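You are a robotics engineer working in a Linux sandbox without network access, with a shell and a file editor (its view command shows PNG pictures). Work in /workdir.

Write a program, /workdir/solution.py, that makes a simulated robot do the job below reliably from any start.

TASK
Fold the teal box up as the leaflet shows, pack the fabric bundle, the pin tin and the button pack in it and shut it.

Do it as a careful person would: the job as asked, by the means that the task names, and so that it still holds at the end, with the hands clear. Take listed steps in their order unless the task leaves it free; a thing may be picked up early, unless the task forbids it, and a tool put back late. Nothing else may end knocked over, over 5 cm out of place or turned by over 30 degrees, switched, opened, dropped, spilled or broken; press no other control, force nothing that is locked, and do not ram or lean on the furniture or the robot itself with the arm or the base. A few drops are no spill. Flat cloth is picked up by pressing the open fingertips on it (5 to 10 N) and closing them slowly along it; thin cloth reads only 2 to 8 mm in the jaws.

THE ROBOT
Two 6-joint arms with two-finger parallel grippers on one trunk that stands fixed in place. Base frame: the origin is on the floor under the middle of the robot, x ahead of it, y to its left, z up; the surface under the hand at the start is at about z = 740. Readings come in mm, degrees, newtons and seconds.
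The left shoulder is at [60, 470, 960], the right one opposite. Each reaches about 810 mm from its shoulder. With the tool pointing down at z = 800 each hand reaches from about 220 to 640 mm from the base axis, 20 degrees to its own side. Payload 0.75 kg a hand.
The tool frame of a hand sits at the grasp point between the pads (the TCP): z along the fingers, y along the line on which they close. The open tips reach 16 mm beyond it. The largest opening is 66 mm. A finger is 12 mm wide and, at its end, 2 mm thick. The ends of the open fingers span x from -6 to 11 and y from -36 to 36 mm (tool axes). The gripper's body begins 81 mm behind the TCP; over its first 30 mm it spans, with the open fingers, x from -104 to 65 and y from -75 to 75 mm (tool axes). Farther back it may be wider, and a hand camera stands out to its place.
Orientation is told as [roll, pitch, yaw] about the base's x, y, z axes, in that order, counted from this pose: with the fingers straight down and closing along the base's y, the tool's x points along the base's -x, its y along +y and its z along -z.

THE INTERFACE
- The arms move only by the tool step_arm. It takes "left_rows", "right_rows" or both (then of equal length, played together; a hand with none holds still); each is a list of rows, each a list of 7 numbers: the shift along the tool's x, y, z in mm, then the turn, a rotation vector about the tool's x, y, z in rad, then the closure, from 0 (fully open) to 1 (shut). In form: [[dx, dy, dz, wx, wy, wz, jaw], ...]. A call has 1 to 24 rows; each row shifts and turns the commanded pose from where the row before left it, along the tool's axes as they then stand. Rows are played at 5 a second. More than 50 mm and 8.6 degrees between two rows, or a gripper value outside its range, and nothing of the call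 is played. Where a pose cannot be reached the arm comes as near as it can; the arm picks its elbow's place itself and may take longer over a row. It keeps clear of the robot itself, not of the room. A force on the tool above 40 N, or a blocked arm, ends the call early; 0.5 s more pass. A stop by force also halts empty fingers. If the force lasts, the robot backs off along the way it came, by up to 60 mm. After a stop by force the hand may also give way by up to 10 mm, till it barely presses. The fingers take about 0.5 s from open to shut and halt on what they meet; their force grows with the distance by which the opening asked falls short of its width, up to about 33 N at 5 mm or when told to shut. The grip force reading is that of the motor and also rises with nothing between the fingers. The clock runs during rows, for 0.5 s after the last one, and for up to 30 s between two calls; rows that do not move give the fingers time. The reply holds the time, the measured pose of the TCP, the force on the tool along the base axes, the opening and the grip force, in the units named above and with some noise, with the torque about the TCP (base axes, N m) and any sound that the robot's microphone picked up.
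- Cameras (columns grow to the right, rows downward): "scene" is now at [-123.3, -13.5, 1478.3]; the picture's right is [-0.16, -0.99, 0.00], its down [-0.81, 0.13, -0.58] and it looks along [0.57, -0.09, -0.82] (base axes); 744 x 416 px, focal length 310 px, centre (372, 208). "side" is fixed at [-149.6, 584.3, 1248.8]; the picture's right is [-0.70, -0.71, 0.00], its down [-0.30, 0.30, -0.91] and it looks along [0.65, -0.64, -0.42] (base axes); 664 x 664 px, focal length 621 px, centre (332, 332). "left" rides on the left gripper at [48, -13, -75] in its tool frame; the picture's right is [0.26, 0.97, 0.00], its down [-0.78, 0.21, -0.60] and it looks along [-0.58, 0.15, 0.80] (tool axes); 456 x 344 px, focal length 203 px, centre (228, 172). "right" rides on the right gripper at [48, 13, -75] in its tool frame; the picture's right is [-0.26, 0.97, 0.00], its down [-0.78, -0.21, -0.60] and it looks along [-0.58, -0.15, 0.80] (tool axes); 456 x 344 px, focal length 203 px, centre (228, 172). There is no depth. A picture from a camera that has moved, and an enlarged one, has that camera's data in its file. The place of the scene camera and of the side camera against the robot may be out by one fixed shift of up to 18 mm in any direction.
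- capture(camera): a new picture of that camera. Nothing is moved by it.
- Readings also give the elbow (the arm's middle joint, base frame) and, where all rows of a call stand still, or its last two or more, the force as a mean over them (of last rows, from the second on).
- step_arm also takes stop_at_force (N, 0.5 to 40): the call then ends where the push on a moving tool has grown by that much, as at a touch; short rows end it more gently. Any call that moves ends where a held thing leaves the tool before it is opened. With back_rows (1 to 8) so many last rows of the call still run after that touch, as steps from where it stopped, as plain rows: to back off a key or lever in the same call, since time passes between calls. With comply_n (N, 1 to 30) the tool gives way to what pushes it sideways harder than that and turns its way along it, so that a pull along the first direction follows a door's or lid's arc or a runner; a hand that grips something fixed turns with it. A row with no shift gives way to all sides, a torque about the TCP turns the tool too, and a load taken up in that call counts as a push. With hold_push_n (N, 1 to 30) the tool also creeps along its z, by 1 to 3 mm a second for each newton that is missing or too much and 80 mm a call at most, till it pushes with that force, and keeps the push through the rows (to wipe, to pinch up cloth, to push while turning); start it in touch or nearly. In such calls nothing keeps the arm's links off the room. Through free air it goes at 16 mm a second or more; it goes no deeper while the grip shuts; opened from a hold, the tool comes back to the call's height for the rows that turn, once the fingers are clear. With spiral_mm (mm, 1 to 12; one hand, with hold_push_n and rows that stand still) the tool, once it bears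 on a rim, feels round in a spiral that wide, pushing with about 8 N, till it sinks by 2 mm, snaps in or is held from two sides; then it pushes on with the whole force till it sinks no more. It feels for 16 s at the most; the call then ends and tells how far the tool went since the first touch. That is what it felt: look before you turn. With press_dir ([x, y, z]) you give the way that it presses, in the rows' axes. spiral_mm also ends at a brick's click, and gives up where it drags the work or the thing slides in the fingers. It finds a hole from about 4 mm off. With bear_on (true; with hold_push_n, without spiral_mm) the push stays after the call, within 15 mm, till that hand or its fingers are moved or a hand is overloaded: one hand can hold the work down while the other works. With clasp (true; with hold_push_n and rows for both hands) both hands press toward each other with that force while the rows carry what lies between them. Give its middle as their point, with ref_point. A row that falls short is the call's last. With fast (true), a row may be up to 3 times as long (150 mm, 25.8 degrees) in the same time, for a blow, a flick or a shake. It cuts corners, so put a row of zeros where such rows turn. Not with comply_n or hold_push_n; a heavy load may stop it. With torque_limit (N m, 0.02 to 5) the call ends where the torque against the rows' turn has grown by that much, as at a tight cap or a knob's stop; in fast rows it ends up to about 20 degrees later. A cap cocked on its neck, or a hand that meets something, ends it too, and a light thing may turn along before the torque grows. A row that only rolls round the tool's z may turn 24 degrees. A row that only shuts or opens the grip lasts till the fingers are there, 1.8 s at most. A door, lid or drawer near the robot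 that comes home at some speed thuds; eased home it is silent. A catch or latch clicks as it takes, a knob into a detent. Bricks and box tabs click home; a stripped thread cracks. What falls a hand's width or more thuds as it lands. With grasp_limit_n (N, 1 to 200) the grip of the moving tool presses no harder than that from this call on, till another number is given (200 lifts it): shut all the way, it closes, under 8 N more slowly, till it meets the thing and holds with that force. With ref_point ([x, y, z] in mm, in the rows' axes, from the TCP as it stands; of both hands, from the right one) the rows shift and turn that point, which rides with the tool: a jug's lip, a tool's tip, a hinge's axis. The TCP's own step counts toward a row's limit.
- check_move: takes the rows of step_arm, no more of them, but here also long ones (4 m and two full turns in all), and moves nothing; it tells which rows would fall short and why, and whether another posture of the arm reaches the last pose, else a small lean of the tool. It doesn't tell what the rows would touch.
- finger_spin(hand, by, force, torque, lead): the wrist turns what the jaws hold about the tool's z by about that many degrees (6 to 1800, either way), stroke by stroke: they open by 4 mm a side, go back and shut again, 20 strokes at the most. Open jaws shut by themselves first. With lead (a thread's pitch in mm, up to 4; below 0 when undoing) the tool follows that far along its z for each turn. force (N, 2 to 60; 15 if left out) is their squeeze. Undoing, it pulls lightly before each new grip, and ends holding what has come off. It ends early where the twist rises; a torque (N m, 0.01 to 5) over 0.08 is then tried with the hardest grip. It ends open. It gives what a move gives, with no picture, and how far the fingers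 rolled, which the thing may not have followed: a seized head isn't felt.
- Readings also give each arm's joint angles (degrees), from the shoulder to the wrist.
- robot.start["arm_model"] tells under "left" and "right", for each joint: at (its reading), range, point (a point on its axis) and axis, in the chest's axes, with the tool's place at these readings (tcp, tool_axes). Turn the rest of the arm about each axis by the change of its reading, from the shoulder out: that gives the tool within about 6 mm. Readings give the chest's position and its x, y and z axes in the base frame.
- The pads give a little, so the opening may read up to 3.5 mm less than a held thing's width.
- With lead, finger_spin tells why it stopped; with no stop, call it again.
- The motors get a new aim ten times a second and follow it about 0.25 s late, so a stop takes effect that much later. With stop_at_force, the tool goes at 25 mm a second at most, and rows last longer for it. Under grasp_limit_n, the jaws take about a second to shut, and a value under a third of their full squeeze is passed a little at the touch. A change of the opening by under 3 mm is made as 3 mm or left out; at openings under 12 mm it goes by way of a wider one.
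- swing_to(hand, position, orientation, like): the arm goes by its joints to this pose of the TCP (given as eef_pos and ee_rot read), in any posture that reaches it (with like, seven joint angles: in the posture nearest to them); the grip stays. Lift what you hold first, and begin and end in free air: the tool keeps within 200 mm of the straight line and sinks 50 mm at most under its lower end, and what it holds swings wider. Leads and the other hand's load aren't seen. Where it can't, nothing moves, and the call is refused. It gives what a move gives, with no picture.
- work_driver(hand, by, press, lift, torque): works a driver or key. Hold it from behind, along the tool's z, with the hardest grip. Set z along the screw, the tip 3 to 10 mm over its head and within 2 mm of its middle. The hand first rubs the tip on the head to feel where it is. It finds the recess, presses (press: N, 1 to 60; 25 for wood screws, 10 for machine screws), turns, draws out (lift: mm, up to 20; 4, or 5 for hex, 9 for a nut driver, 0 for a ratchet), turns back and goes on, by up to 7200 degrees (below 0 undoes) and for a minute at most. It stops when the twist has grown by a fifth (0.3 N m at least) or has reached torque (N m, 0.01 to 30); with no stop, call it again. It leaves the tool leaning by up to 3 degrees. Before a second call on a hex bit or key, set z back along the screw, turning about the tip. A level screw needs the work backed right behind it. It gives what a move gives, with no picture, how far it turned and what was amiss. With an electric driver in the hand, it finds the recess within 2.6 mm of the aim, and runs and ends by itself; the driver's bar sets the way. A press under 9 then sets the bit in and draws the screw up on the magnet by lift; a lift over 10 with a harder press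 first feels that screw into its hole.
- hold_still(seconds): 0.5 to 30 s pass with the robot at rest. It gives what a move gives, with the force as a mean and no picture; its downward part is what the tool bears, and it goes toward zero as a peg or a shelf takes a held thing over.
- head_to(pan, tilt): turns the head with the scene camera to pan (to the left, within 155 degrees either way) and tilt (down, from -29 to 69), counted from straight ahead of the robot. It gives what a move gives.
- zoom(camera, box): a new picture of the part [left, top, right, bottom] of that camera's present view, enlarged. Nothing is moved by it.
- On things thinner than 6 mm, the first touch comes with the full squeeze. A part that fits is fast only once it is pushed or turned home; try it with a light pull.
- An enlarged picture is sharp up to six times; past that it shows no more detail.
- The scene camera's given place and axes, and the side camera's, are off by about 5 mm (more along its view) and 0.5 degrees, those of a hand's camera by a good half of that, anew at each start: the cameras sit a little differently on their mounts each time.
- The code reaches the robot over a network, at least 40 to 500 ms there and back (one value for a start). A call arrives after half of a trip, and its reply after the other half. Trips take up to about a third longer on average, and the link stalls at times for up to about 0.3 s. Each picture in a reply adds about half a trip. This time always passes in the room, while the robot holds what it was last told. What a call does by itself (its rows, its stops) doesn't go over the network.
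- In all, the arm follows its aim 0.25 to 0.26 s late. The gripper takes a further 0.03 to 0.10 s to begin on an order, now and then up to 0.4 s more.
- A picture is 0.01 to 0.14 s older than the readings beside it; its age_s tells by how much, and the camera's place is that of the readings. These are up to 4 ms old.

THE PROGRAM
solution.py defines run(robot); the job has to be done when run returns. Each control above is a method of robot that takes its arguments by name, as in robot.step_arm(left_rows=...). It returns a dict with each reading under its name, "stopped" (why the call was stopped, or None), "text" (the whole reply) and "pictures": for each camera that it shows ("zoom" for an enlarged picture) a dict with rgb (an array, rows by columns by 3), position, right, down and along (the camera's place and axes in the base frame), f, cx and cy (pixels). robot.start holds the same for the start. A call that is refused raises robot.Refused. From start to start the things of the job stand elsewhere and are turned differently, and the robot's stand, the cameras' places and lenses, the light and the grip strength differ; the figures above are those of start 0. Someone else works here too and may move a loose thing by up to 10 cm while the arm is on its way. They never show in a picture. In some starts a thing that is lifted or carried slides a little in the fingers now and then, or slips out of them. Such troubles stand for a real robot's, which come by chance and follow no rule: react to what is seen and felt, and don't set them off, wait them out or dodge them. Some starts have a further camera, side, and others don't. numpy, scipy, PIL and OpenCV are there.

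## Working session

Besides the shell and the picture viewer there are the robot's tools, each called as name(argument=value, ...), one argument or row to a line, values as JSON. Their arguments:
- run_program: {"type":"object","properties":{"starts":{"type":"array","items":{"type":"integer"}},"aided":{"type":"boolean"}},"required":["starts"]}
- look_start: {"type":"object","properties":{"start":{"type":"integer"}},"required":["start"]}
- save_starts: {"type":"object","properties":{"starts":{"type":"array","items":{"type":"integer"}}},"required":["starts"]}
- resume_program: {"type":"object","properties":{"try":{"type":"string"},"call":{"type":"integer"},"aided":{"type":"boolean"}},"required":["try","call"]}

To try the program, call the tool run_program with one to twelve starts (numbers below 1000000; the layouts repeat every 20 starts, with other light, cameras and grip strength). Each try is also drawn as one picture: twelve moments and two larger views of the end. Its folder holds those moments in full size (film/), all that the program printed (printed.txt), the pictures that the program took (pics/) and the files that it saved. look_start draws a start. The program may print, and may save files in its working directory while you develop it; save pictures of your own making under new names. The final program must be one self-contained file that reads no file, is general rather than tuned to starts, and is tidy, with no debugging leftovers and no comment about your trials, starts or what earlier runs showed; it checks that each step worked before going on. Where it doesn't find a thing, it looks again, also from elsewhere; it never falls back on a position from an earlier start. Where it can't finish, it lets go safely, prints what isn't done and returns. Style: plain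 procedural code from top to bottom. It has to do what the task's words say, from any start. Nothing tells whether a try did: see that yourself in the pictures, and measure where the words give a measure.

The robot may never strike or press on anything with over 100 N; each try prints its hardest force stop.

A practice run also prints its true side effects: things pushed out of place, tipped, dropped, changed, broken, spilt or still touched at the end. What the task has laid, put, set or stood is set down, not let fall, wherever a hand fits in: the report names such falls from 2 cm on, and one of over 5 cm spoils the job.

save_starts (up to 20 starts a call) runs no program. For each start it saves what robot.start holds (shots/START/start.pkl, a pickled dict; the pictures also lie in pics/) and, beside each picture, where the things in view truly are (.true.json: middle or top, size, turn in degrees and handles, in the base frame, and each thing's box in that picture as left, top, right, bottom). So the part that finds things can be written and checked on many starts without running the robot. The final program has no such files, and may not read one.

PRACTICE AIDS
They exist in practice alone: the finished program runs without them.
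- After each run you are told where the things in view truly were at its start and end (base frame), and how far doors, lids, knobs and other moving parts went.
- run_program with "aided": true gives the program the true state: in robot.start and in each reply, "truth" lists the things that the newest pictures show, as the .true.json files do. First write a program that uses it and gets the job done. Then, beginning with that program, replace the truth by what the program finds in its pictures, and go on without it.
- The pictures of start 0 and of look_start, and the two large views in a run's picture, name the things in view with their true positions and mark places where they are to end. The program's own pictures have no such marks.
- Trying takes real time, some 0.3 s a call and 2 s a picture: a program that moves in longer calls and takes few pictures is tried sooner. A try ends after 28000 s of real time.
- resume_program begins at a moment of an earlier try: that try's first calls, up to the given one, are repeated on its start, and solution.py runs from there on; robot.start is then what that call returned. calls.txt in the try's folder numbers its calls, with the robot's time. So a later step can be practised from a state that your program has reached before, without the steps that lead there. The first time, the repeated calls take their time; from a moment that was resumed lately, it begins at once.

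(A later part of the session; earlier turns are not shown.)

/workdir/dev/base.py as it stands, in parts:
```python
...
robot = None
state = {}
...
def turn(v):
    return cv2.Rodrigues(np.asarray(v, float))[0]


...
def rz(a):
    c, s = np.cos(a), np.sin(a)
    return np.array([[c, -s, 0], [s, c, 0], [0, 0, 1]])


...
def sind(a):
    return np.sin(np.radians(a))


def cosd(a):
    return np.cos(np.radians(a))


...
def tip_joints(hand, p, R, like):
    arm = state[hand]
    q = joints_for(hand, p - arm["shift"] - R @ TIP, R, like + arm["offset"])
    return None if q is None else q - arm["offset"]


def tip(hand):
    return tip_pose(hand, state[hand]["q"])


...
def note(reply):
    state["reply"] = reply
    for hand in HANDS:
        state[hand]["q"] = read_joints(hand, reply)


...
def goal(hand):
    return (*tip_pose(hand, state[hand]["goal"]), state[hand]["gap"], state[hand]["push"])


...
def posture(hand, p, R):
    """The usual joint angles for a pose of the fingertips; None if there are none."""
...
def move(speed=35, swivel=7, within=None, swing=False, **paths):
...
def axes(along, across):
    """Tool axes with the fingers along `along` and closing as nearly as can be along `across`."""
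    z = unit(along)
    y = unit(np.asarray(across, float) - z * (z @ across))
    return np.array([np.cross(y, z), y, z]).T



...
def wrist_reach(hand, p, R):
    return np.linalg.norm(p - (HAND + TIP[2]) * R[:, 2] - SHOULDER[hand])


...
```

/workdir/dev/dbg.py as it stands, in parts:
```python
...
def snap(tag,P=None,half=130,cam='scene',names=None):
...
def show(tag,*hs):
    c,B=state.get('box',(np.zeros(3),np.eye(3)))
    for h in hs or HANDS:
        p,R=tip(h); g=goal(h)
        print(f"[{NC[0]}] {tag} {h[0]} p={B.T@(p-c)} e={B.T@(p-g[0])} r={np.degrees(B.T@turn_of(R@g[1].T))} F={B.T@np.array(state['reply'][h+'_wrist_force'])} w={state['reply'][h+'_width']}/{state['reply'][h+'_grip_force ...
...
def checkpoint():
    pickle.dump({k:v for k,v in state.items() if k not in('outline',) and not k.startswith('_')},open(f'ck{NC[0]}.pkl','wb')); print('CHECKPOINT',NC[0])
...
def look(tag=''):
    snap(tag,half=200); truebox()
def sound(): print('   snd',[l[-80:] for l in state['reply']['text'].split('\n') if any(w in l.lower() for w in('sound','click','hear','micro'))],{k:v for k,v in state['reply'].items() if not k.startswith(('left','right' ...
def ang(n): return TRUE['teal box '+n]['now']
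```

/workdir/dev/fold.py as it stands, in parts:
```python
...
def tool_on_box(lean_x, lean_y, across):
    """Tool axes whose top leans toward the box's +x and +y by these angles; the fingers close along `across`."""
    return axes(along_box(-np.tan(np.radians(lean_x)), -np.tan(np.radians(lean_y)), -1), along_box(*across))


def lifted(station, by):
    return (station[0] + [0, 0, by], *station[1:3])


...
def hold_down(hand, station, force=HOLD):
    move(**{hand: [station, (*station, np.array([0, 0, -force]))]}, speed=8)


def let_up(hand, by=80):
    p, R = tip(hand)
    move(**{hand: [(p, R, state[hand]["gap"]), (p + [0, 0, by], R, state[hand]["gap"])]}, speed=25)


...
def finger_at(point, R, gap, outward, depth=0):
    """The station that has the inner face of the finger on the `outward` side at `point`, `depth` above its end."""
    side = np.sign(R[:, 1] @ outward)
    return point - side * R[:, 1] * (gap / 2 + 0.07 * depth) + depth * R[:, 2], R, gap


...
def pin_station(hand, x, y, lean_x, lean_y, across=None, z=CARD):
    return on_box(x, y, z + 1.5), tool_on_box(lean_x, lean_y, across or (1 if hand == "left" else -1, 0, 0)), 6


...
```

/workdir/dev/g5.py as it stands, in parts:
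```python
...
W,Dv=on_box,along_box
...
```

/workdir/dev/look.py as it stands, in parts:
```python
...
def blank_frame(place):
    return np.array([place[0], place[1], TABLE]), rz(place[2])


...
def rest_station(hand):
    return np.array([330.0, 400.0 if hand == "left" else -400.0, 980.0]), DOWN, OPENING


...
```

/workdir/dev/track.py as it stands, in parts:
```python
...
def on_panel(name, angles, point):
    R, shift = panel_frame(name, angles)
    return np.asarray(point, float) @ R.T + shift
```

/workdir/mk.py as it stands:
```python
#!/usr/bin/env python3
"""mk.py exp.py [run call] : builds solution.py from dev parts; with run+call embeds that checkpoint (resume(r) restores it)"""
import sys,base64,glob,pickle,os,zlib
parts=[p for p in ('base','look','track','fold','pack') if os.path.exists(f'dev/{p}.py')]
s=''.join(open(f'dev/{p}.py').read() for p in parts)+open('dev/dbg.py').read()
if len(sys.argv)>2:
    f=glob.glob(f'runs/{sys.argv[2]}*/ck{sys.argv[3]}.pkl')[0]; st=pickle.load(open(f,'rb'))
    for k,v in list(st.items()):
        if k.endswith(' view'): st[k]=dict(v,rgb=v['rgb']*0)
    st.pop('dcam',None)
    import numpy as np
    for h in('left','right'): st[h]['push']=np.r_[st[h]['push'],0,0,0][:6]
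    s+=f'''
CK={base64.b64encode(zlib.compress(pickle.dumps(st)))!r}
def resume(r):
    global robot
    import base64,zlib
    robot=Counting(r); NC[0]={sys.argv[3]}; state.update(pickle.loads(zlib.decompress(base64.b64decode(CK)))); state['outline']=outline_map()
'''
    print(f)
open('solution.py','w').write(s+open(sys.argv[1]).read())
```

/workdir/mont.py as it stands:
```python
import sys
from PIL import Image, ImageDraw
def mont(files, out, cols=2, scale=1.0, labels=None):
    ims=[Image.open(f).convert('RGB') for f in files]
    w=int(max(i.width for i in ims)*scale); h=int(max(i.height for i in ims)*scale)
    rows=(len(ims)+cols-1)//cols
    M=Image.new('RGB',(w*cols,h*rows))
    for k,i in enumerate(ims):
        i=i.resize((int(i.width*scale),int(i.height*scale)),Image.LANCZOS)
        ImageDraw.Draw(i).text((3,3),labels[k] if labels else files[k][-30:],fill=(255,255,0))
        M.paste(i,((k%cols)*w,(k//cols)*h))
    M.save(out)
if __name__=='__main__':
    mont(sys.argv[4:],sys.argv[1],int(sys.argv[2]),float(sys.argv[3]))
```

```bash
cd /workdir
cat > dev/e29.py <<'EOF'
def on_lid(back,lid,x,l,n=0):
    return W(*on_panel('lid',{'back':back,'lid':lid},(x,137.4+l,1.5+n)))
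def lid_tool(rise,skew=0,roll=0):
    up,face=Dv(0,cosd(rise),sind(rise)),Dv(0,-sind(rise),cosd(rise))
    return turn(up*np.radians(roll))@axes(-cosd(skew)*up-sind(skew)*Dv(1,0,0),face)
def BL(d=(40,20)): return d if 'FAKE' in globals() else (ang('back wall'),ang('lid'))
def run(r):
    resume(r); look()
    b0,l0=BL((31,20))
    def s(b,lam,l=150,gap=0,T=0): return (on_lid(b,lam,0,l),lid_tool(b+lam,16),gap,T*Dv(0,cosd(b+lam),sind(b+lam)))
    move(right=s(b0,l0,225,50),within=3); move(right=[s(b0,l0,150,40),s(b0,l0,150,12)],speed=15,within=2)
    move(right=[s(b0,l0)]*3)
    move(right=[s(50,12,T=4),s(70,12,T=4),s(89,13,T=4)],speed=10); snap('up',half=280)
    note(robot.hold_still(seconds=4))
    move(right=[s(70,15),s(48,18),s(48,18,gap=50),s(42,18,gap=50)],speed=12); move(right=s(42,18,225,50),speed=20); look('rest')
    for sg in(1,-1):
        b,lam=BL()
        def w(th,gap,l=126,rho=32): return (on_lid(b,lam,sg*(77.2+rho*cosd(th)),l,rho*sind(th)),lid_tool(b+lam,sg*20*th/122,-sg*th),gap)
        def j(x,gap,behind,l=118): return (on_lid(b,lam,sg*x,l,-1.5-behind+gap/2),lid_tool(b+lam),gap)
        move(right=w(0,50,225,40),swing=True); move(right=[w(0,50,160,40),w(0,30)],within=2,speed=25)
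        move(right=[w(0,0)]*4,grasp_limit_n=8)
        move(right=[w(th,0) for th in(30,60,90,122)],speed=6); show('122','right'); snap('',half=280)
        note(robot.hold_still(seconds=2))
        move(right=[w(100,0),w(82,0),w(77,20),w(72,20),w(72,20,165)],grasp_limit_n=200,speed=15); look('rel')
        b,lam=BL()
        move(right=[w(40,20,175,50),j(130,46,17,170),j(125,46,17)],within=2,speed=20,swivel=8)
        F=Dv(-sg*1.5,0,0)
        move(right=[(*j(100,46,17),F),(*j(75,44,14),F)],speed=6); show('75','right'); snap('',half=280)
        move(right=[(*j(52,36,2),F),j(48,22,0),j(48,22,0)],speed=6); show('48','right'); snap('',half=280)
        note(robot.hold_still(seconds=4))
        move(right=[j(50,40,0),j(55,62,6),j(55,62,6,225)],speed=20); look('wing')
    checkpoint()
    b,lam=BL()
    def f(th,gap,rho=26):
        R=lid_tool(b+lam+th,57)@rz(np.pi)
        return (on_lid(b,lam,0,163.4+rho*cosd(th),rho*sind(th)),R,gap)
    move(right=f(0,50,80),swing=True); move(right=f(0,30),within=2,speed=20)
    move(right=[f(0,0)]*4,grasp_limit_n=8); show('pinch','right')
    move(right=[f(th,0) for th in(30,60,90,122)],speed=6); show('122','right'); snap('',half=280)
    note(robot.hold_still(seconds=4))
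    move(right=[f(100,0),f(82,0),f(77,20),f(72,24),f(72,24,80)],grasp_limit_n=200,speed=15); look('rel')
    checkpoint()
EOF
python3 mk.py dev/e29.py 041_start7 393; python3 dev/fake.py -v 2>&1 | awk '/^!/ || NR>25 || /Trou/'
```

```text
runs/041_start7/ck393.pkl
  run 885 n4 apart176 | r q4>27 reach275 plat72 dq7 body157 q=[  49    1  137 -119   31   -6]
  run 886 n4 apart185 | r q4>31 reach275 plat72 dq0 body157 q=[  49    1  137 -119   31   -6]
! run 887 n20 apart46 | r q4>33 reach450 plat47 dq15 body97 q=[  68   43   96  -83   98 -132]
  run 889 n13 apart51 | r q4>74 reach449 plat60 dq4 body104 q=[  68   24   97  -68   79 -109]
calls 29
```

resume_program(
  try="041_start7",
  call=393,
  aided=true,
)

```text
start 7: the program ran to its end; ended at 846 s after 69 calls; force stops 0; side effects: kit box is still touched; picture: runs/043_start7/film.png
truly, at the start (base frame, mm): teal box middle [336.0, -103.0, 741.0], turned -126.0 degrees; fabric bundle middle [247.0, 299.0, 749.0], turned 159.0 degrees; teal box inside top [337.0, -104.0, 743.0], turned -126.0 degrees; pin tin middle [349.0, 299.0, 749.0], turned 171.0 degrees; button pack middle [464.0, 263.0, 749.0], turned 75.0 degrees; teal box front wall middle [245.0, -37.0, 741.0], turned to -0.0 degrees (shut 90.0, open 0.0); teal box left front ear middle [308.0, 50.0, 741.0], turned to -0.0 degrees (shut 90.0, open 0.0); teal box wall top middle [222.0, -20.0, 741.0], turned to -0.0 degrees (shut 90.0, open 0.0); teal box inner wall middle [199.0, -3.0, 741.0], turned to -0.0 degrees (shut 90.0, open 0.0); teal box left side middle [399.0, -17.0, 741.0], turned to -0.0 degrees (shut 90.0, open 0.0); teal box right front ear middle [182.0, -123.0, 741.0], turned to -0.0 degrees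 (shut 90.0, open 0.0); teal box right side middle [272.0, -190.0, 741.0], turned to -0.0 degrees (shut 90.0, open 0.0); teal box back wall middle [426.0, -169.0, 741.0], turned to -0.0 degrees (shut 90.0, open 0.0); teal box left back ear middle [489.0, -83.0, 741.0], turned to 0.0 degrees (shut 90.0, open 0.0); thread cone middle [595.0, 615.0, 771.0], turned -90.0 degrees; teal box right back ear middle [362.0, -255.0, 741.0], turned to 0.0 degrees (shut 90.0, open 0.0)
truly, at the end (base frame, mm): teal box middle [402.0, 16.0, 741.0], turned 170.0 degrees; fabric bundle middle [247.0, 299.0, 749.0], turned 159.0 degrees; teal box inside top [401.0, 14.0, 743.0], turned 170.0 degrees; pin tin middle [349.0, 299.0, 749.0], turned 171.0 degrees; button pack middle [464.0, 263.0, 749.0], turned 75.0 degrees; teal box left back ear middle [440.0, -79.0, 768.0], turned to 81.6 degrees (shut 90.0, open 0.0); teal box left side middle [483.0, 2.0, 767.0], turned to 88.6 degrees (shut 90.0, open 0.0); teal box right back ear middle [334.0, -61.0, 768.0], turned to 82.0 degrees (shut 90.0, open 0.0); teal box back wall middle [383.0, -92.0, 752.0], turned to 25.2 degrees (shut 90.0, open 0.0); teal box right side middle [321.0, 30.0, 767.0], turned to 88.6 degrees (shut 90.0, open 0.0); teal box inner wall middle [415.0, 95.0, 768.0], turned to 98.8 degrees (shut 90.0, open 0.0); teal box front wall middle [416.0, 102.0, 767.0], turned to 89.5 degrees (shut 90.0, open 0.0); teal box wall top middle [416.0, 98.0, 793.0], turned to 80.3 degrees (shut 90.0, open 0.0); teal box lid flap middle [356.0, -249.0, 887.0], turned to 0.7 degrees (shut 90.0, open 0.0); teal box right lid wing middle [294.0, -150.0, 835.0], turned to 87.9 degrees (shut 90.0, open 0.0); teal box lid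 middle [369.0, -174.0, 818.0], turned to 17.1 degrees (shut 90.0, open 0.0)
truly, parts that move: teal box front wall turns from 90 (shut) to 0 (open) degrees: -0 at the start, -0 to 89.5 on the way, 89.5 at the end; teal box left front ear turns from 90 (shut) to 0 (open) degrees: -0 at the start, -0 to -0 on the way, -0 at the end; teal box wall top turns from 90 (shut) to 0 (open) degrees: -0 at the start, -0 to 80.3 on the way, 80.3 at the end; teal box inner wall turns from 90 (shut) to 0 (open) degrees: -0 at the start, -0 to 98.8 on the way, 98.8 at the end; teal box left side turns from 90 (shut) to 0 (open) degrees: -0 at the start, -0 to 88.6 on the way, 88.6 at the end; teal box right front ear turns from 90 (shut) to 0 (open) degrees: -0 at the start, -0 to -0 on the way, -0 at the end; teal box right side turns from 90 (shut) to 0 (open) degrees: -0 at the start, -0 to 88.7 on the way, 88.6 at the end; teal box back wall turns from 90 (shut) to 0 (open) degrees: -0 at the start, -0 to 83.5 on the way, 25.2 at the end
[395] : box [400.0, 17.0, 741.0] y-177.0 t0 RBE=83 LBE=83 BW=31 RS=89 LS=89 IW=99 FW=90 WT=80 L=20 RLW=1
[408] up: box [400.0, 17.0, 741.0] y-178.0 t0 BW=83 RBE=89 LBE=89 L=21 RS=89 LS=89 IW=99 FW=90 WT=80 RLW=1
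[412] rest: box [400.0, 17.0, 741.0] y-177.0 t0 RBE=84 BW=39 LBE=84 RS=89 LS=89 IW=99 FW=90 WT=80 L=21 RLW=1
[417] 122 r p=[ 62.8 168.6 155.4] e=[ 2.6  2.2 -0.3] r=[ 0.3 -0.   0.6] F=[14.5  6.7 -1.5] w=2.8/5.1
[418] : box [400.0, 18.0, 741.0] y-177.0 t0 RLW=120 RBE=84 BW=38 LBE=84 RS=89 LS=89 L=22 IW=99 FW=90 WT=80
[421] rel: box [400.0, 18.0, 741.0] y-177.0 t0 RBE=84 BW=38 LBE=84 RS=89 LS=89 RLW=67 IW=99 FW=90 WT=80 L=19
[424] 75 r p=[ 74.3 187.6 133.6] e=[-0.7  2.2 -1.9] r=[-0.2 -0.  -0.4] F=[14.1  4.5  1.2] w=45.8/0.0
[425] : box [400.0, 18.0, 741.0] y-177.0 t0 RLW=118 RBE=84 LBE=84 BW=34 RS=89 LS=89 L=23 IW=99 FW=90 WT=80
[427] 48 r p=[ 48.9 183.8 135.1] e=[ 0.9  0.8 -2. ] r=[ 0.4 -0.1  0.1] F=[ 3.   2.5 -3.9] w=21.5/2.9
[428] : box [401.0, 18.0, 741.0] y-177.0 t0 RLW=152 L=26 RBE=83 LBE=83 BW=32 RS=89 LS=89 IW=99 FW=90 WT=80
[431] wing: box [400.0, 18.0, 741.0] y-177.0 t0 RBE=83 LBE=83 BW=32 RS=89 LS=89 IW=99 FW=90 WT=80 RLW=88 L=24
[437] 122 r p=[-62.3 178.4 147.9] e=[-2.1  0.9 -0.4] r=[ 0.1  0.2 -0.2] F=[-14.2  -7.1  -1.6] w=5.0/6.3
[438] : box [399.0, 17.0, 741.0] y-178.0 t0 LLW=112 RBE=82 LBE=82 BW=27 RS=89 LS=89 L=32 IW=99 FW=90 WT=80
[441] rel: box [398.0, 18.0, 741.0] y-176.0 t0 RBE=82 LBE=82 BW=28 RS=89 LS=89 LLW=64 IW=99 FW=90 WT=80 L=25
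[446] 75 r p=[-73.4 195.8 122.8] e=[ 1.6 -2.1 -0.1] r=[ 0.2 -0.2  0.5] F=[-16.4  -3.3  -1.7] w=43.5/0.0
[447] : box [399.0, 17.0, 741.0] y180.0 t0 LLW=95 LBE=82 RBE=82 BW=27 LS=89 RS=89 L=26 IW=99 FW=90 WT=80
[448] 48 r p=[-49.7 197.  124.6] e=[-1.7  1.4 -0.1] r=[ 0.1  0.1 -0.2] F=[-15.   -3.5  -2.6] w=22.2/0.1
[449] : box [401.0, 16.0, 741.0] y171.0 t0 LLW=92 LBE=82 LS=89 RBE=82 BW=26 RS=89 IW=99 L=26 FW=90 WT=80
[452] wing: box [401.0, 16.0, 741.0] y170.0 t0 LBE=82 LS=88 RBE=82 BW=28 RS=89 IW=99 FW=90 WT=80 LLW=64 L=26
CHECKPOINT 452
[457] pinch r p=[ -0.4 242.1 179. ] e=[-0.4 -1.3  0.9] r=[-0.2  0.2  0.2] F=[1.7 6.4 1.9] w=0.0/26.5
[458] 122 r p=[ -0.7 202.4 155.7] e=[-0.7  0.3 -3.3] r=[ 0.3  0.3 -0. ] F=[1.5 6.5 3.3] w=0.0/25.4
[459] : box [402.0, 16.0, 741.0] y170.0 t0 LBE=82 L=17 LS=89 RBE=82 BW=22 RS=89 RLW=88 IW=99 FW=90 WT=80
[462] rel: box [402.0, 16.0, 741.0] y170.0 t0 LBE=82 LS=89 RBE=82 BW=25 RS=89 IW=99 FW=90 WT=80 RLW=88 L=17
CHECKPOINT 462
```

```bash
cd /workdir; ls runs/043_start7/pics/*.png | tail -12; python3 mont.py /tmp/m.png 2 0.8 $(ls runs/043_start7/pics/*zoom.png | tail -8 | head -7) $(ls runs/043_start7/pics/*zoom.png | tail -1)
```

```text
runs/043_start7/pics/481_zoom.png
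runs/043_start7/pics/484_zoom.png
runs/043_start7/pics/488_zoom.png
runs/043_start7/pics/491_zoom.png
runs/043_start7/pics/494_zoom.png
runs/043_start7/pics/501_zoom.png
runs/043_start7/pics/505_zoom.png
runs/043_start7/pics/511_zoom.png
runs/043_start7/pics/513_zoom.png
runs/043_start7/pics/516_zoom.png
runs/043_start7/pics/523_zoom.png
runs/043_start7/pics/527_zoom.png
```

View /tmp/m.png

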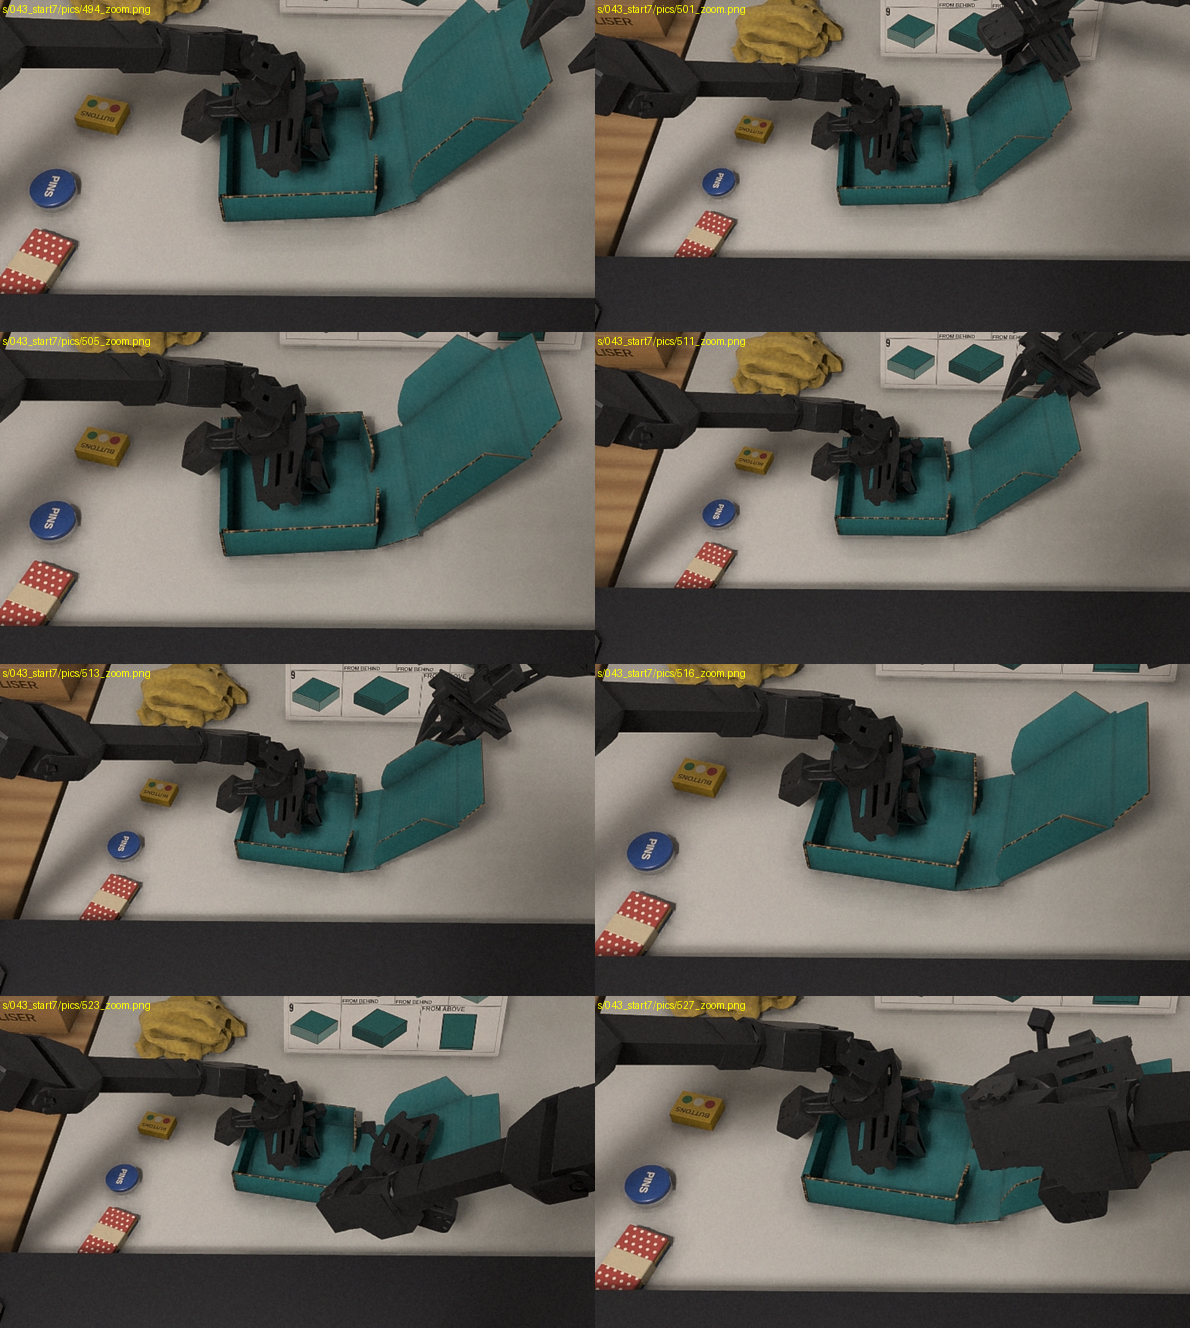

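```bash
cd /workdir; cat > dev/lidx.py <<'EOF'
def on_lid(back,lid,x,l,n=0):
    return W(*on_panel('lid',{'back':back,'lid':lid},(x,137.4+l,1.5+n)))
def lid_tool(rise,skew=0,roll=0):
    up,face=Dv(0,cosd(rise),sind(rise)),Dv(0,-sind(rise),cosd(rise))
    return turn(up*np.radians(roll))@axes(-cosd(skew)*up-sind(skew)*Dv(1,0,0),face)
def BL(d=(30,24)): return d if 'FAKE' in globals() else (ang('back wall'),ang('lid'))
EOF
cat dev/lidx.py > dev/e30.py; cat >> dev/e30.py <<'EOF'
def run(r):
    resume(r); let_up('left',15); look()
    pin=(*pin_station('left',0,50,0,-28)[:2],66)
    move(left=lifted(pin,8),within=2); hold_down('left',pin,22); show('pin','left'); look()
    for sg in(-1,):
        b,lam=BL()
        def j(x,gap,behind,l=118): return (on_lid(b,lam,sg*x,l,-1.5-behind+gap/2),lid_tool(b+lam),gap)
        move(right=[j(130,48,16,225),j(125,48,16)],within=2,speed=20,swivel=8)
        F=Dv(-sg*2,0,0)
        move(right=[(*j(100,48,16),F),(*j(75,46,14),F)],speed=6); show('75'); snap('',half=280)
        move(right=[(*j(52,36,2),F),j(48,22,0),j(48,22,0)],speed=6); show('48','right'); snap('',half=280)
        note(robot.hold_still(seconds=4))
        move(right=[j(50,40,0),j(55,62,6),j(55,62,6,225)],speed=20); look('wing')
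    checkpoint()
    b,lam=BL()
    def f(th,gap,rho=26): return (on_lid(b,lam,0,163.4+rho*cosd(th),rho*sind(th)),lid_tool(b+lam+th,22),gap)
    move(right=[f(0,50,70),f(0,30)],within=2,speed=20)
    move(right=[f(0,0)]*4,grasp_limit_n=8); show('pinch','right')
    move(right=[f(th,0) for th in(30,60,90,116)],speed=6); show('116','right'); snap('',half=280)
    note(robot.hold_still(seconds=4))
    move(right=[f(95,0),f(78,0),f(73,20),f(68,24),f(68,24,70)],grasp_limit_n=200,speed=15); look('rel')
    checkpoint()
EOF
python3 mk.py dev/e30.py 043_start7 452; python3 dev/fake.py -v 2>&1 | tail -6
```

```text
runs/043_start7/ck452.pkl
    G['run'](Rb()); print('calls',n[0])
    ~~~~~~~~^^^^^^
  File "<string>", line 873, in run
  File "<string>", line 323, in move
  File "<string>", line 251, in lay_out
x.Trouble: the right hand can't reach [ 366. -182.  904.]
```

```bash
cd /workdir; cat > dev/g5.py <<'EOF'
import sys; sys.path.insert(0,'/workdir/dev')
from geo import *
W,Dv=on_box,along_box
exec(open('/workdir/dev/lidx.py').read())
for yaw in (170,182,190):
 state['box']=blank_frame([400,15,np.radians(yaw)])
 for b,lam in((28,24),(40,22),(15,20)):
  for s0,s1 in((20,20),(15,35),(15,50)):
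    q=None; out=[]
    for th in range(0,121,5):
        p=on_lid(b,lam,0,163.4+26*cosd(th),26*sind(th)); R=lid_tool(b+lam+th,s0+(s1-s0)*(th/120)**2)
        q=posture('right',p,R) if q is None else tip_joints('right',p,R,q)
        if q is None: break
        out.append(np.r_[np.degrees(q),wrist_reach('right',p,R)])
    o=np.array(out)
    if len(o): print(yaw,b,s0,s1,len(o),'q4',np.abs(o[:,4]).min().round(),o[:,4].max().round(),'q3',o[[0,-1],3].round(),'q5',o[[0,-1],5].round(),'reach',o[:,6].max().round())
EOF
python3 dev/g5.py
```

```text
170 28 20 20 25 q4 15.0 130.0 q3 [ 50. -54.] q5 [ 4. 45.] reach 561.0
170 28 15 35 25 q4 23.0 118.0 q3 [ 51. -59.] q5 [ 1. 49.] reach 523.0
170 28 15 50 25 q4 23.0 107.0 q3 [ 51. -65.] q5 [ 1. 54.] reach 489.0
170 40 20 20 25 q4 28.0 140.0 q3 [  1. -73.] q5 [56. 23.] reach 592.0
170 40 15 35 25 q4 32.0 127.0 q3 [ 11. -69.] q5 [44. 34.] reach 560.0
170 40 15 50 25 q4 32.0 115.0 q3 [ 11. -71.] q5 [44. 40.] reach 532.0
170 15 20 20 25 q4 12.0 109.0 q3 [122. -41.] q5 [-80.  63.] reach 507.0
170 15 15 35 25 q4 18.0 100.0 q3 [110. -50.] q5 [-71.  68.] reach 469.0
170 15 15 50 25 q4 17.0 93.0 q3 [110. -60.] q5 [-71.  75.] reach 428.0
182 28 20 20 25 q4 30.0 119.0 q3 [ 58. -62.] q5 [-20.  41.] reach 547.0
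182 28 15 35 25 q4 37.0 106.0 q3 [ 53. -67.] q5 [-16.  48.] reach 503.0
182 28 15 50 25 q4 37.0 96.0 q3 [ 53. -76.] q5 [-16.  55.] reach 468.0
182 40 20 20 25 q4 33.0 128.0 q3 [ 23. -74.] q5 [18. 27.] reach 576.0
182 40 15 35 25 q4 40.0 114.0 q3 [ 26. -74.] q5 [15. 36.] reach 539.0
182 40 15 50 25 q4 40.0 103.0 q3 [ 26. -80.] q5 [15. 43.] reach 511.0
182 15 20 20 25 q4 25.0 100.0 q3 [ 94. -51.] q5 [-66.  56.] reach 499.0
182 15 15 35 25 q4 30.0 90.0 q3 [ 85. -61.] q5 [-59.  64.] reach 452.0
182 15 15 50 25 q4 28.0 82.0 q3 [ 85. -74.] q5 [-59.  74.] reach 407.0
190 28 20 20 25 q4 38.0 111.0 q3 [ 55. -67.] q5 [-25.  39.] reach 539.0
190 28 15 35 25 q4 44.0 99.0 q3 [ 51. -74.] q5 [-21.  47.] reach 492.0
190 28 15 50 25 q4 44.0 88.0 q3 [ 51. -84.] q5 [-21.  56.] reach 461.0
190 40 20 20 25 q4 40.0 119.0 q3 [ 30. -77.] q5 [ 3. 28.] reach 565.0
190 40 15 35 25 q4 47.0 107.0 q3 [ 30. -79.] q5 [ 3. 37.] reach 527.0
190 40 15 50 25 q4 47.0 95.0 q3 [ 30. -86.] q5 [ 3. 45.] reach 501.0
190 15 20 20 25 q4 32.0 94.0 q3 [ 81. -57.] q5 [-57.  52.] reach 496.0
190 15 15 35 25 q4 37.0 83.0 q3 [ 74. -68.] q5 [-52.  61.] reach 446.0
190 15 15 50 25 q4 34.0 75.0 q3 [ 74. -84.] q5 [-52.  74.] reach 402.0
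```

```bash
cd /workdir; sed -i 's/lid_tool(b+lam+th,22),gap)/lid_tool(b+lam+th,15+25*(th\/120)**2),gap)/; s/(30,60,90,116)/(30,60,90,120)/' dev/e30.py; python3 mk.py dev/e30.py 043_start7 452; python3 dev/fake.py -v 2>&1 | tail -4
```

```text
runs/043_start7/ck452.pkl
  run 872 n4 apart189 | r q4>25 reach291 plat116 dq0 body206 q=[ 30  -7 133  43  25  11]
! run 873 n20 apart17 | r q4>28 reach517 plat55 dq20 body93 q=[ 66  52  74 -62 117  48]
  run 875 n12 apart28 | r q4>91 reach518 plat73 dq4 body104 q=[ 59  28  75 -32  98  64]
calls 11
```

resume_program(
  try="043_start7",
  call=452,
  aided=true,
)

```text
start 7: the program ran to its end; ended at 863 s after 27 calls; force stops 0; side effects: kit box is still touched; picture: runs/044_start7/film.png
truly, at the start (base frame, mm): teal box middle [336.0, -103.0, 741.0], turned -126.0 degrees; fabric bundle middle [247.0, 299.0, 749.0], turned 159.0 degrees; teal box inside top [337.0, -104.0, 743.0], turned -126.0 degrees; pin tin middle [349.0, 299.0, 749.0], turned 171.0 degrees; button pack middle [464.0, 263.0, 749.0], turned 75.0 degrees; teal box front wall middle [245.0, -37.0, 741.0], turned to -0.0 degrees (shut 90.0, open 0.0); teal box left front ear middle [308.0, 50.0, 741.0], turned to -0.0 degrees (shut 90.0, open 0.0); teal box wall top middle [222.0, -20.0, 741.0], turned to -0.0 degrees (shut 90.0, open 0.0); teal box inner wall middle [199.0, -3.0, 741.0], turned to -0.0 degrees (shut 90.0, open 0.0); teal box left side middle [399.0, -17.0, 741.0], turned to -0.0 degrees (shut 90.0, open 0.0); teal box right front ear middle [182.0, -123.0, 741.0], turned to -0.0 degrees (shut 90.0, open 0.0); teal box right side middle [272.0, -190.0, 741.0], turned to -0.0 degrees (shut 90.0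, open 0.0); teal box back wall middle [426.0, -169.0, 741.0], turned to -0.0 degrees (shut 90.0, open 0.0); teal box left back ear middle [489.0, -83.0, 741.0], turned to 0.0 degrees (shut 90.0, open 0.0); thread cone middle [595.0, 615.0, 771.0], turned -90.0 degrees; teal box right back ear middle [362.0, -255.0, 741.0], turned to 0.0 degrees (shut 90.0, open 0.0)
truly, at the end (base frame, mm): teal box middle [403.0, 18.0, 741.0], turned 167.0 degrees; fabric bundle middle [247.0, 299.0, 749.0], turned 159.0 degrees; teal box inside top [402.0, 16.0, 743.0], turned 167.0 degrees; pin tin middle [349.0, 299.0, 749.0], turned 171.0 degrees; button pack middle [464.0, 263.0, 749.0], turned 75.0 degrees; teal box back wall middle [378.0, -89.0, 752.0], turned to 25.4 degrees (shut 90.0, open 0.0); teal box lid flap middle [353.0, -200.0, 909.0], turned to 67.8 degrees (shut 90.0, open 0.0); teal box left back ear middle [436.0, -79.0, 768.0], turned to 81.6 degrees (shut 90.0, open 0.0); teal box right back ear middle [331.0, -55.0, 768.0], turned to 82.0 degrees (shut 90.0, open 0.0); teal box left side middle [483.0, -1.0, 767.0], turned to 88.6 degrees (shut 90.0, open 0.0); teal box right side middle [323.0, 36.0, 767.0], turned to 88.6 degrees (shut 90.0, open 0.0); teal box inner wall middle [420.0, 95.0, 768.0], turned to 98.8 degrees (shut 90.0, open 0.0); teal box front wall middle [422.0, 102.0, 767.0], turned to 89.5 degrees (shut 90.0, open 0.0); teal box wall top middle [421.0, 99.0, 793.0], turned to 80.3 degrees (shut 90.0, open 0.0); teal box lid middle [362.0, -161.0, 827.0], turned to 26.3 degrees (shut 90.0, open 0.0); teal box right lid wing middle [289.0, -131.0, 842.0], turned to 88.4 degrees (shut 90.0, open 0.0)
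truly, parts that move: teal box front wall turns from 90 (shut) to 0 (open) degrees: -0 at the start, -0 to 89.5 on the way, 89.5 at the end; teal box left front ear turns from 90 (shut) to 0 (open) degrees: -0 at the start, -0 to -0 on the way, -0 at the end; teal box wall top turns from 90 (shut) to 0 (open) degrees: -0 at the start, -0 to 80.3 on the way, 80.3 at the end; teal box inner wall turns from 90 (shut) to 0 (open) degrees: -0 at the start, -0 to 98.8 on the way, 98.8 at the end; teal box left side turns from 90 (shut) to 0 (open) degrees: -0 at the start, -0 to 88.6 on the way, 88.6 at the end; teal box right front ear turns from 90 (shut) to 0 (open) degrees: -0 at the start, -0 to -0 on the way, -0 at the end; teal box right side turns from 90 (shut) to 0 (open) degrees: -0 at the start, -0 to 88.7 on the way, 88.6 at the end; teal box back wall turns from 90 (shut) to 0 (open) degrees: -0 at the start, -0 to 83.5 on the way, 25.4 at the end
[455] : box [401.0, 16.0, 741.0] y170.0 t0 LBE=82 BW=28 RBE=82 LS=88 RS=89 WT=80 L=26 IW=99 LLW=64 FW=90
[461] pin l p=[-3.6 54.   7.1] e=[-3.6  4.   2.6] r=[-1.5  2.3 -1.1] F=[ 6.   2.2 23.5] w=65.5/0.1
[462] : box [401.0, 18.0, 741.0] y170.0 t0 BW=28 LBE=82 RBE=82 LS=89 RS=89 IW=99 FW=90 WT=80 LLW=64 L=25
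[466] 75 l p=[-3.8 55.1  6.8] e=[-3.4  3.2  2.3] r=[-1.7  2.2 -1.2] F=[ 2.9  3.3 26. ] w=65.8/0.1
[466] 75 r p=[-71.7 193.7 122.6] e=[ 3.3 -2.3 -1.8] r=[ 0.2 -0.4  0.6] F=[-16.6  -6.   -3.4] w=45.0/0.0
[467] : box [401.0, 18.0, 741.0] y170.0 t0 LLW=116 BW=28 LBE=82 RBE=82 L=24 LS=89 RS=89 IW=99 FW=90 WT=80
[468] 48 r p=[-49.9 195.3 125.6] e=[-1.9  1.  -0. ] r=[ 0.1  0.1 -0.4] F=[-11.9  -7.2  -2.5] w=21.0/1.7
[469] : box [402.0, 17.0, 741.0] y167.0 t0 LLW=146 BW=28 LBE=82 RBE=82 L=26 LF=-2 LS=88 RS=89 IW=99 FW=90 WT=80
[472] wing: box [402.0, 17.0, 741.0] y167.0 t0 BW=28 LBE=82 RBE=82 LF=-1 LS=89 RS=89 IW=99 FW=90 WT=80 LLW=84 L=24
CHECKPOINT 472
[474] pinch r p=[  0.8 246.3 175.8] e=[ 0.8 -0.3 -0.2] r=[-0.1  0.3 -0. ] F=[-0.2  2.1  1.9] w=2.8/3.8
[475] 116 r p=[ -1.  205.2 154.7] e=[-1.   0.2 -4.1] r=[ 0.3  0.2 -0.4] F=[ 0.7 15.7  4.6] w=3.0/5.7
[476] : box [403.0, 18.0, 741.0] y167.0 t0 LF=117 BW=21 LBE=82 RBE=82 L=31 LS=89 RLW=88 RS=89 LLW=84 IW=99 FW=90
[479] rel: box [403.0, 18.0, 741.0] y167.0 t0 BW=25 LF=68 LBE=82 RBE=82 LS=89 RS=89 IW=99 FW=90 WT=80 L=26 RLW=88
CHECKPOINT 479
```

```bash
cd /workdir
cat dev/lidx.py > dev/e31.py; cat >> dev/e31.py <<'EOF'
def run(r):
    resume(r)
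    move(right=(goal('right')[0]+[0,0,30],*goal('right')[1:3])); move(right=rest_station('right'),swing=True,speed=45)
    let_up('left',80); look()
    Rl=tool_on_box(0,-45,(0,-1,0))
    move(left=(W(0,-115,95),Rl,0),swing=True); move(left=[(W(0,-100,44),Rl,0),(W(0,-90.5,44),Rl,0)],within=1,speed=15)
    b,lam=BL()
    def rt(p,e,gap=0,F=0): return (*finger_at(p,tool_on_box(0,90-e,(0,-1,0)),gap,Dv(0,0,-1)),Dv(0,-F,0))
    s1=rt(on_lid(b,lam,0,60,-14),16)
    move(right=(s1[0]+Dv(0,130,60),*s1[1:3]),swing=True); move(right=[(s1[0]+Dv(0,70,0),*s1[1:3]),s1],within=3)
    move(right=[rt(on_lid(45,28,0,42,-1.5),20,0,.5)],speed=7); snap('45',half=200)
    move(right=[rt(on_lid(65,28,0,12,-1.5),22,0,.8),rt(W(0,92,42),24,0,1.2),rt(W(0,89,38),24,0,1.5)],speed=6); show('90'); snap('',half=200)
    def cr(phi,F=1.5,z=36,gap=64):
        e=np.degrees(np.arccos((1.5-1.5*sind(phi)+(52.4-z)*cosd(phi))/gap))-phi
        return rt(W(0,88.5,z),e,gap,F)
    for phi in(60,48,38,28):
        move(right=cr(phi),speed=6,swivel=3); show(f'phi{phi}','right'); snap('',half=200)
    look(); checkpoint()
    def fl(phi,th,out=0,F=0,rho=25):
        a={'back':90,'lid':90-phi,'flap':th}
        return (W(*on_panel('flap',a,(0,300.8+rho,-out-1))),tool_on_box(0,-50,(0,-1,0)),0,Dv(0,F*cosd(20),-F*sind(20)))
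    move(right=cr(28,0.3),left=[(W(0,-120,70),Rl,0),(W(0,-125,130),Rl,0),fl(28,68,15)],within=1.5); look('free')
    move(right=[cr(28,.3),cr(28,1.5),cr(26,2),cr(24,2)],left=[fl(28,68),fl(28,75,F=1.5),fl(25,92,F=2),fl(22,108,F=2)],speed=4); show('in'); snap('',half=200)
    move(right=[cr(14,2)],left=[fl(12,104,F=2)],speed=4,swivel=2); show('down'); snap('',half=200); sound()
    checkpoint()
    move(right=[cr(10,.5)],left=[(W(0,-100,85),*fl(12,104)[1:3])],speed=8); snap('left off',half=200)
    Rp=tool_on_box(0,-25,(0,-1,0))
    move(left=[(W(0,-90,130),Rp,0),(W(0,-55,110),Rp,0)])
    move(left=[(W(0,-60,58),Rp,0,np.array([0,0,-1.]))],speed=5); show('press','left'); snap('',half=200); sound()
    move(left=[(W(0,-60,55),Rp,0,np.array([0,0,-10.]))],speed=5); show('press','left'); snap('',half=200); sound()
    p,R=tip('right'); move(right=(p+Dv(0,50,60),R,64)); let_up('left',90); look('free')
    note(robot.hold_still(seconds=20)); look('wait')
    checkpoint()
EOF
python3 mk.py dev/e31.py 044_start7 479; python3 dev/fake.py -v 2>&1 | cut -c1-190
```

```text
runs/044_start7/ck479.pkl
  run 857 n1 apart120 | r q4>102 reach517 plat160 dq4 body275 q=[ 59  26  74 -31 102  66]
  run 857 n7 apart156 | r q4>78 reach499 plat150 dq7 body287 q=[ 14 -12 116   1  78  14]
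  let_up 740 n10 apart305 | l q4>45 reach542 plat141 dq2 body47 q=[ -50   46   65  -23   54 -114]
  run 860 n18 apart314 | l q4>54 reach537 plat145 dq8 body110 q=[-25  34  95 -56  56  25]
  run 860 n6 apart481 | l q4>51 reach453 plat183 dq2 body60 q=[-28  41  94 -61  51  30]
  run 864 n12 apart402 | r q4>74 reach355 plat68 dq8 body82 q=[ -4  21 145  96  74 -75]
! run 864 n7 apart267 | r q4>69 reach296 plat73 dq6 body22 q=[ 23  38 132 124  69 -80]
! run 865 n7 apart227 | r q4>59 reach318 plat99 dq1 body24 q=[ 29  34 127 126  59 -73]
! run 866 n12 apart177 | r q4>52 reach361 plat108 dq1 body9 q=[ 36  42 117 130  52 -72]
! run 871 n6 apart161 | r q4>51 reach364 plat115 dq1 body13 q=[ 37  38 116 130  51 -68]
  run 871 n4 apart150 | r q4>38 reach375 plat120 dq3 body38 q=[ 39  35 114 120  38 -57]
  run 871 n3 apart141 | r q4>29 reach391 plat124 dq7 body55 q=[ 41  33 110 105  29 -40]
  run 871 n3 apart133 | r q4>24 reach411 plat126 dq11 body70 q=[ 43  33 105  77  24 -11]
  run 876 n7 apart135 | r q4>24 reach411 plat128 dq0 body80 q=[ 43  33 105  77  24 -11] | l q4>53 reach452 plat194 dq4 body73 q=[-27  32  94 -61  58  25]
  run 877 n12 apart106 | r q4>24 reach420 plat128 dq2 body80 q=[ 44  33 102  63  24   3] | l q4>54 reach455 plat190 dq0 body94 q=[-29  37  93 -64  54  28]
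  run 878 n8 apart105 | r q4>24 reach447 plat129 dq4 body87 q=[46 35 95 34 29 33] | l q4>53 reach454 plat186 dq1 body66 q=[-29  41  94 -66  53  33]
  run 880 n5 apart109 | r q4>30 reach459 plat133 dq2 body100 q=[47 36 92 25 33 41] | l q4>54 reach452 plat190 dq1 body71 q=[-26  37  95 -63  56  31]
  run 882 n6 apart82 | l q4>54 reach494 plat179 dq10 body114 q=[-39  34  81 -27  56 -11]
  run 883 n11 apart68 | l q4>50 reach493 plat179 dq1 body114 q=[-39  39  84 -29  50  -6]
  run 884 n3 apart67 | l q4>50 reach486 plat180 dq0 body111 q=[-39  39  84 -30  50  -5]
  run 885 n3 apart84 | r q4>34 reach446 plat123 dq4 body125 q=[ 43  23 102  25  37  39]
  let_up 740 n7 apart113 | l q4>50 reach500 plat180 dq3 body111 q=[-39  31  79 -25  61 -13]
calls 22
```

```bash
cd /workdir; sed -i 's/-1.5),22,0,.8),rt(W(0,92,42),24,0,1.2),rt(W(0,89,38),24,0,1.5)/-1.5),26,0,.8),rt(W(0,92,44),30,0,1.2),rt(W(0,89,40),30,0,1.5)/' dev/e31.py; python3 mk.py dev/e31.py 044_start7 479; python3 dev/fake.py | cut -c1-190
```

```text
runs/044_start7/ck479.pkl
! run 864 n7 apart267 | r q4>69 reach296 plat73 dq6 body22 q=[ 23  38 132 124  69 -80]
! run 865 n7 apart227 | r q4>59 reach318 plat99 dq1 body24 q=[ 29  34 127 126  59 -73]
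! run 866 n11 apart177 | r q4>44 reach364 plat108 dq2 body24 q=[ 37  38 116 126  44 -66]
! run 871 n5 apart161 | r q4>45 reach364 plat119 dq1 body25 q=[ 37  38 116 130  51 -68]
calls 22
```

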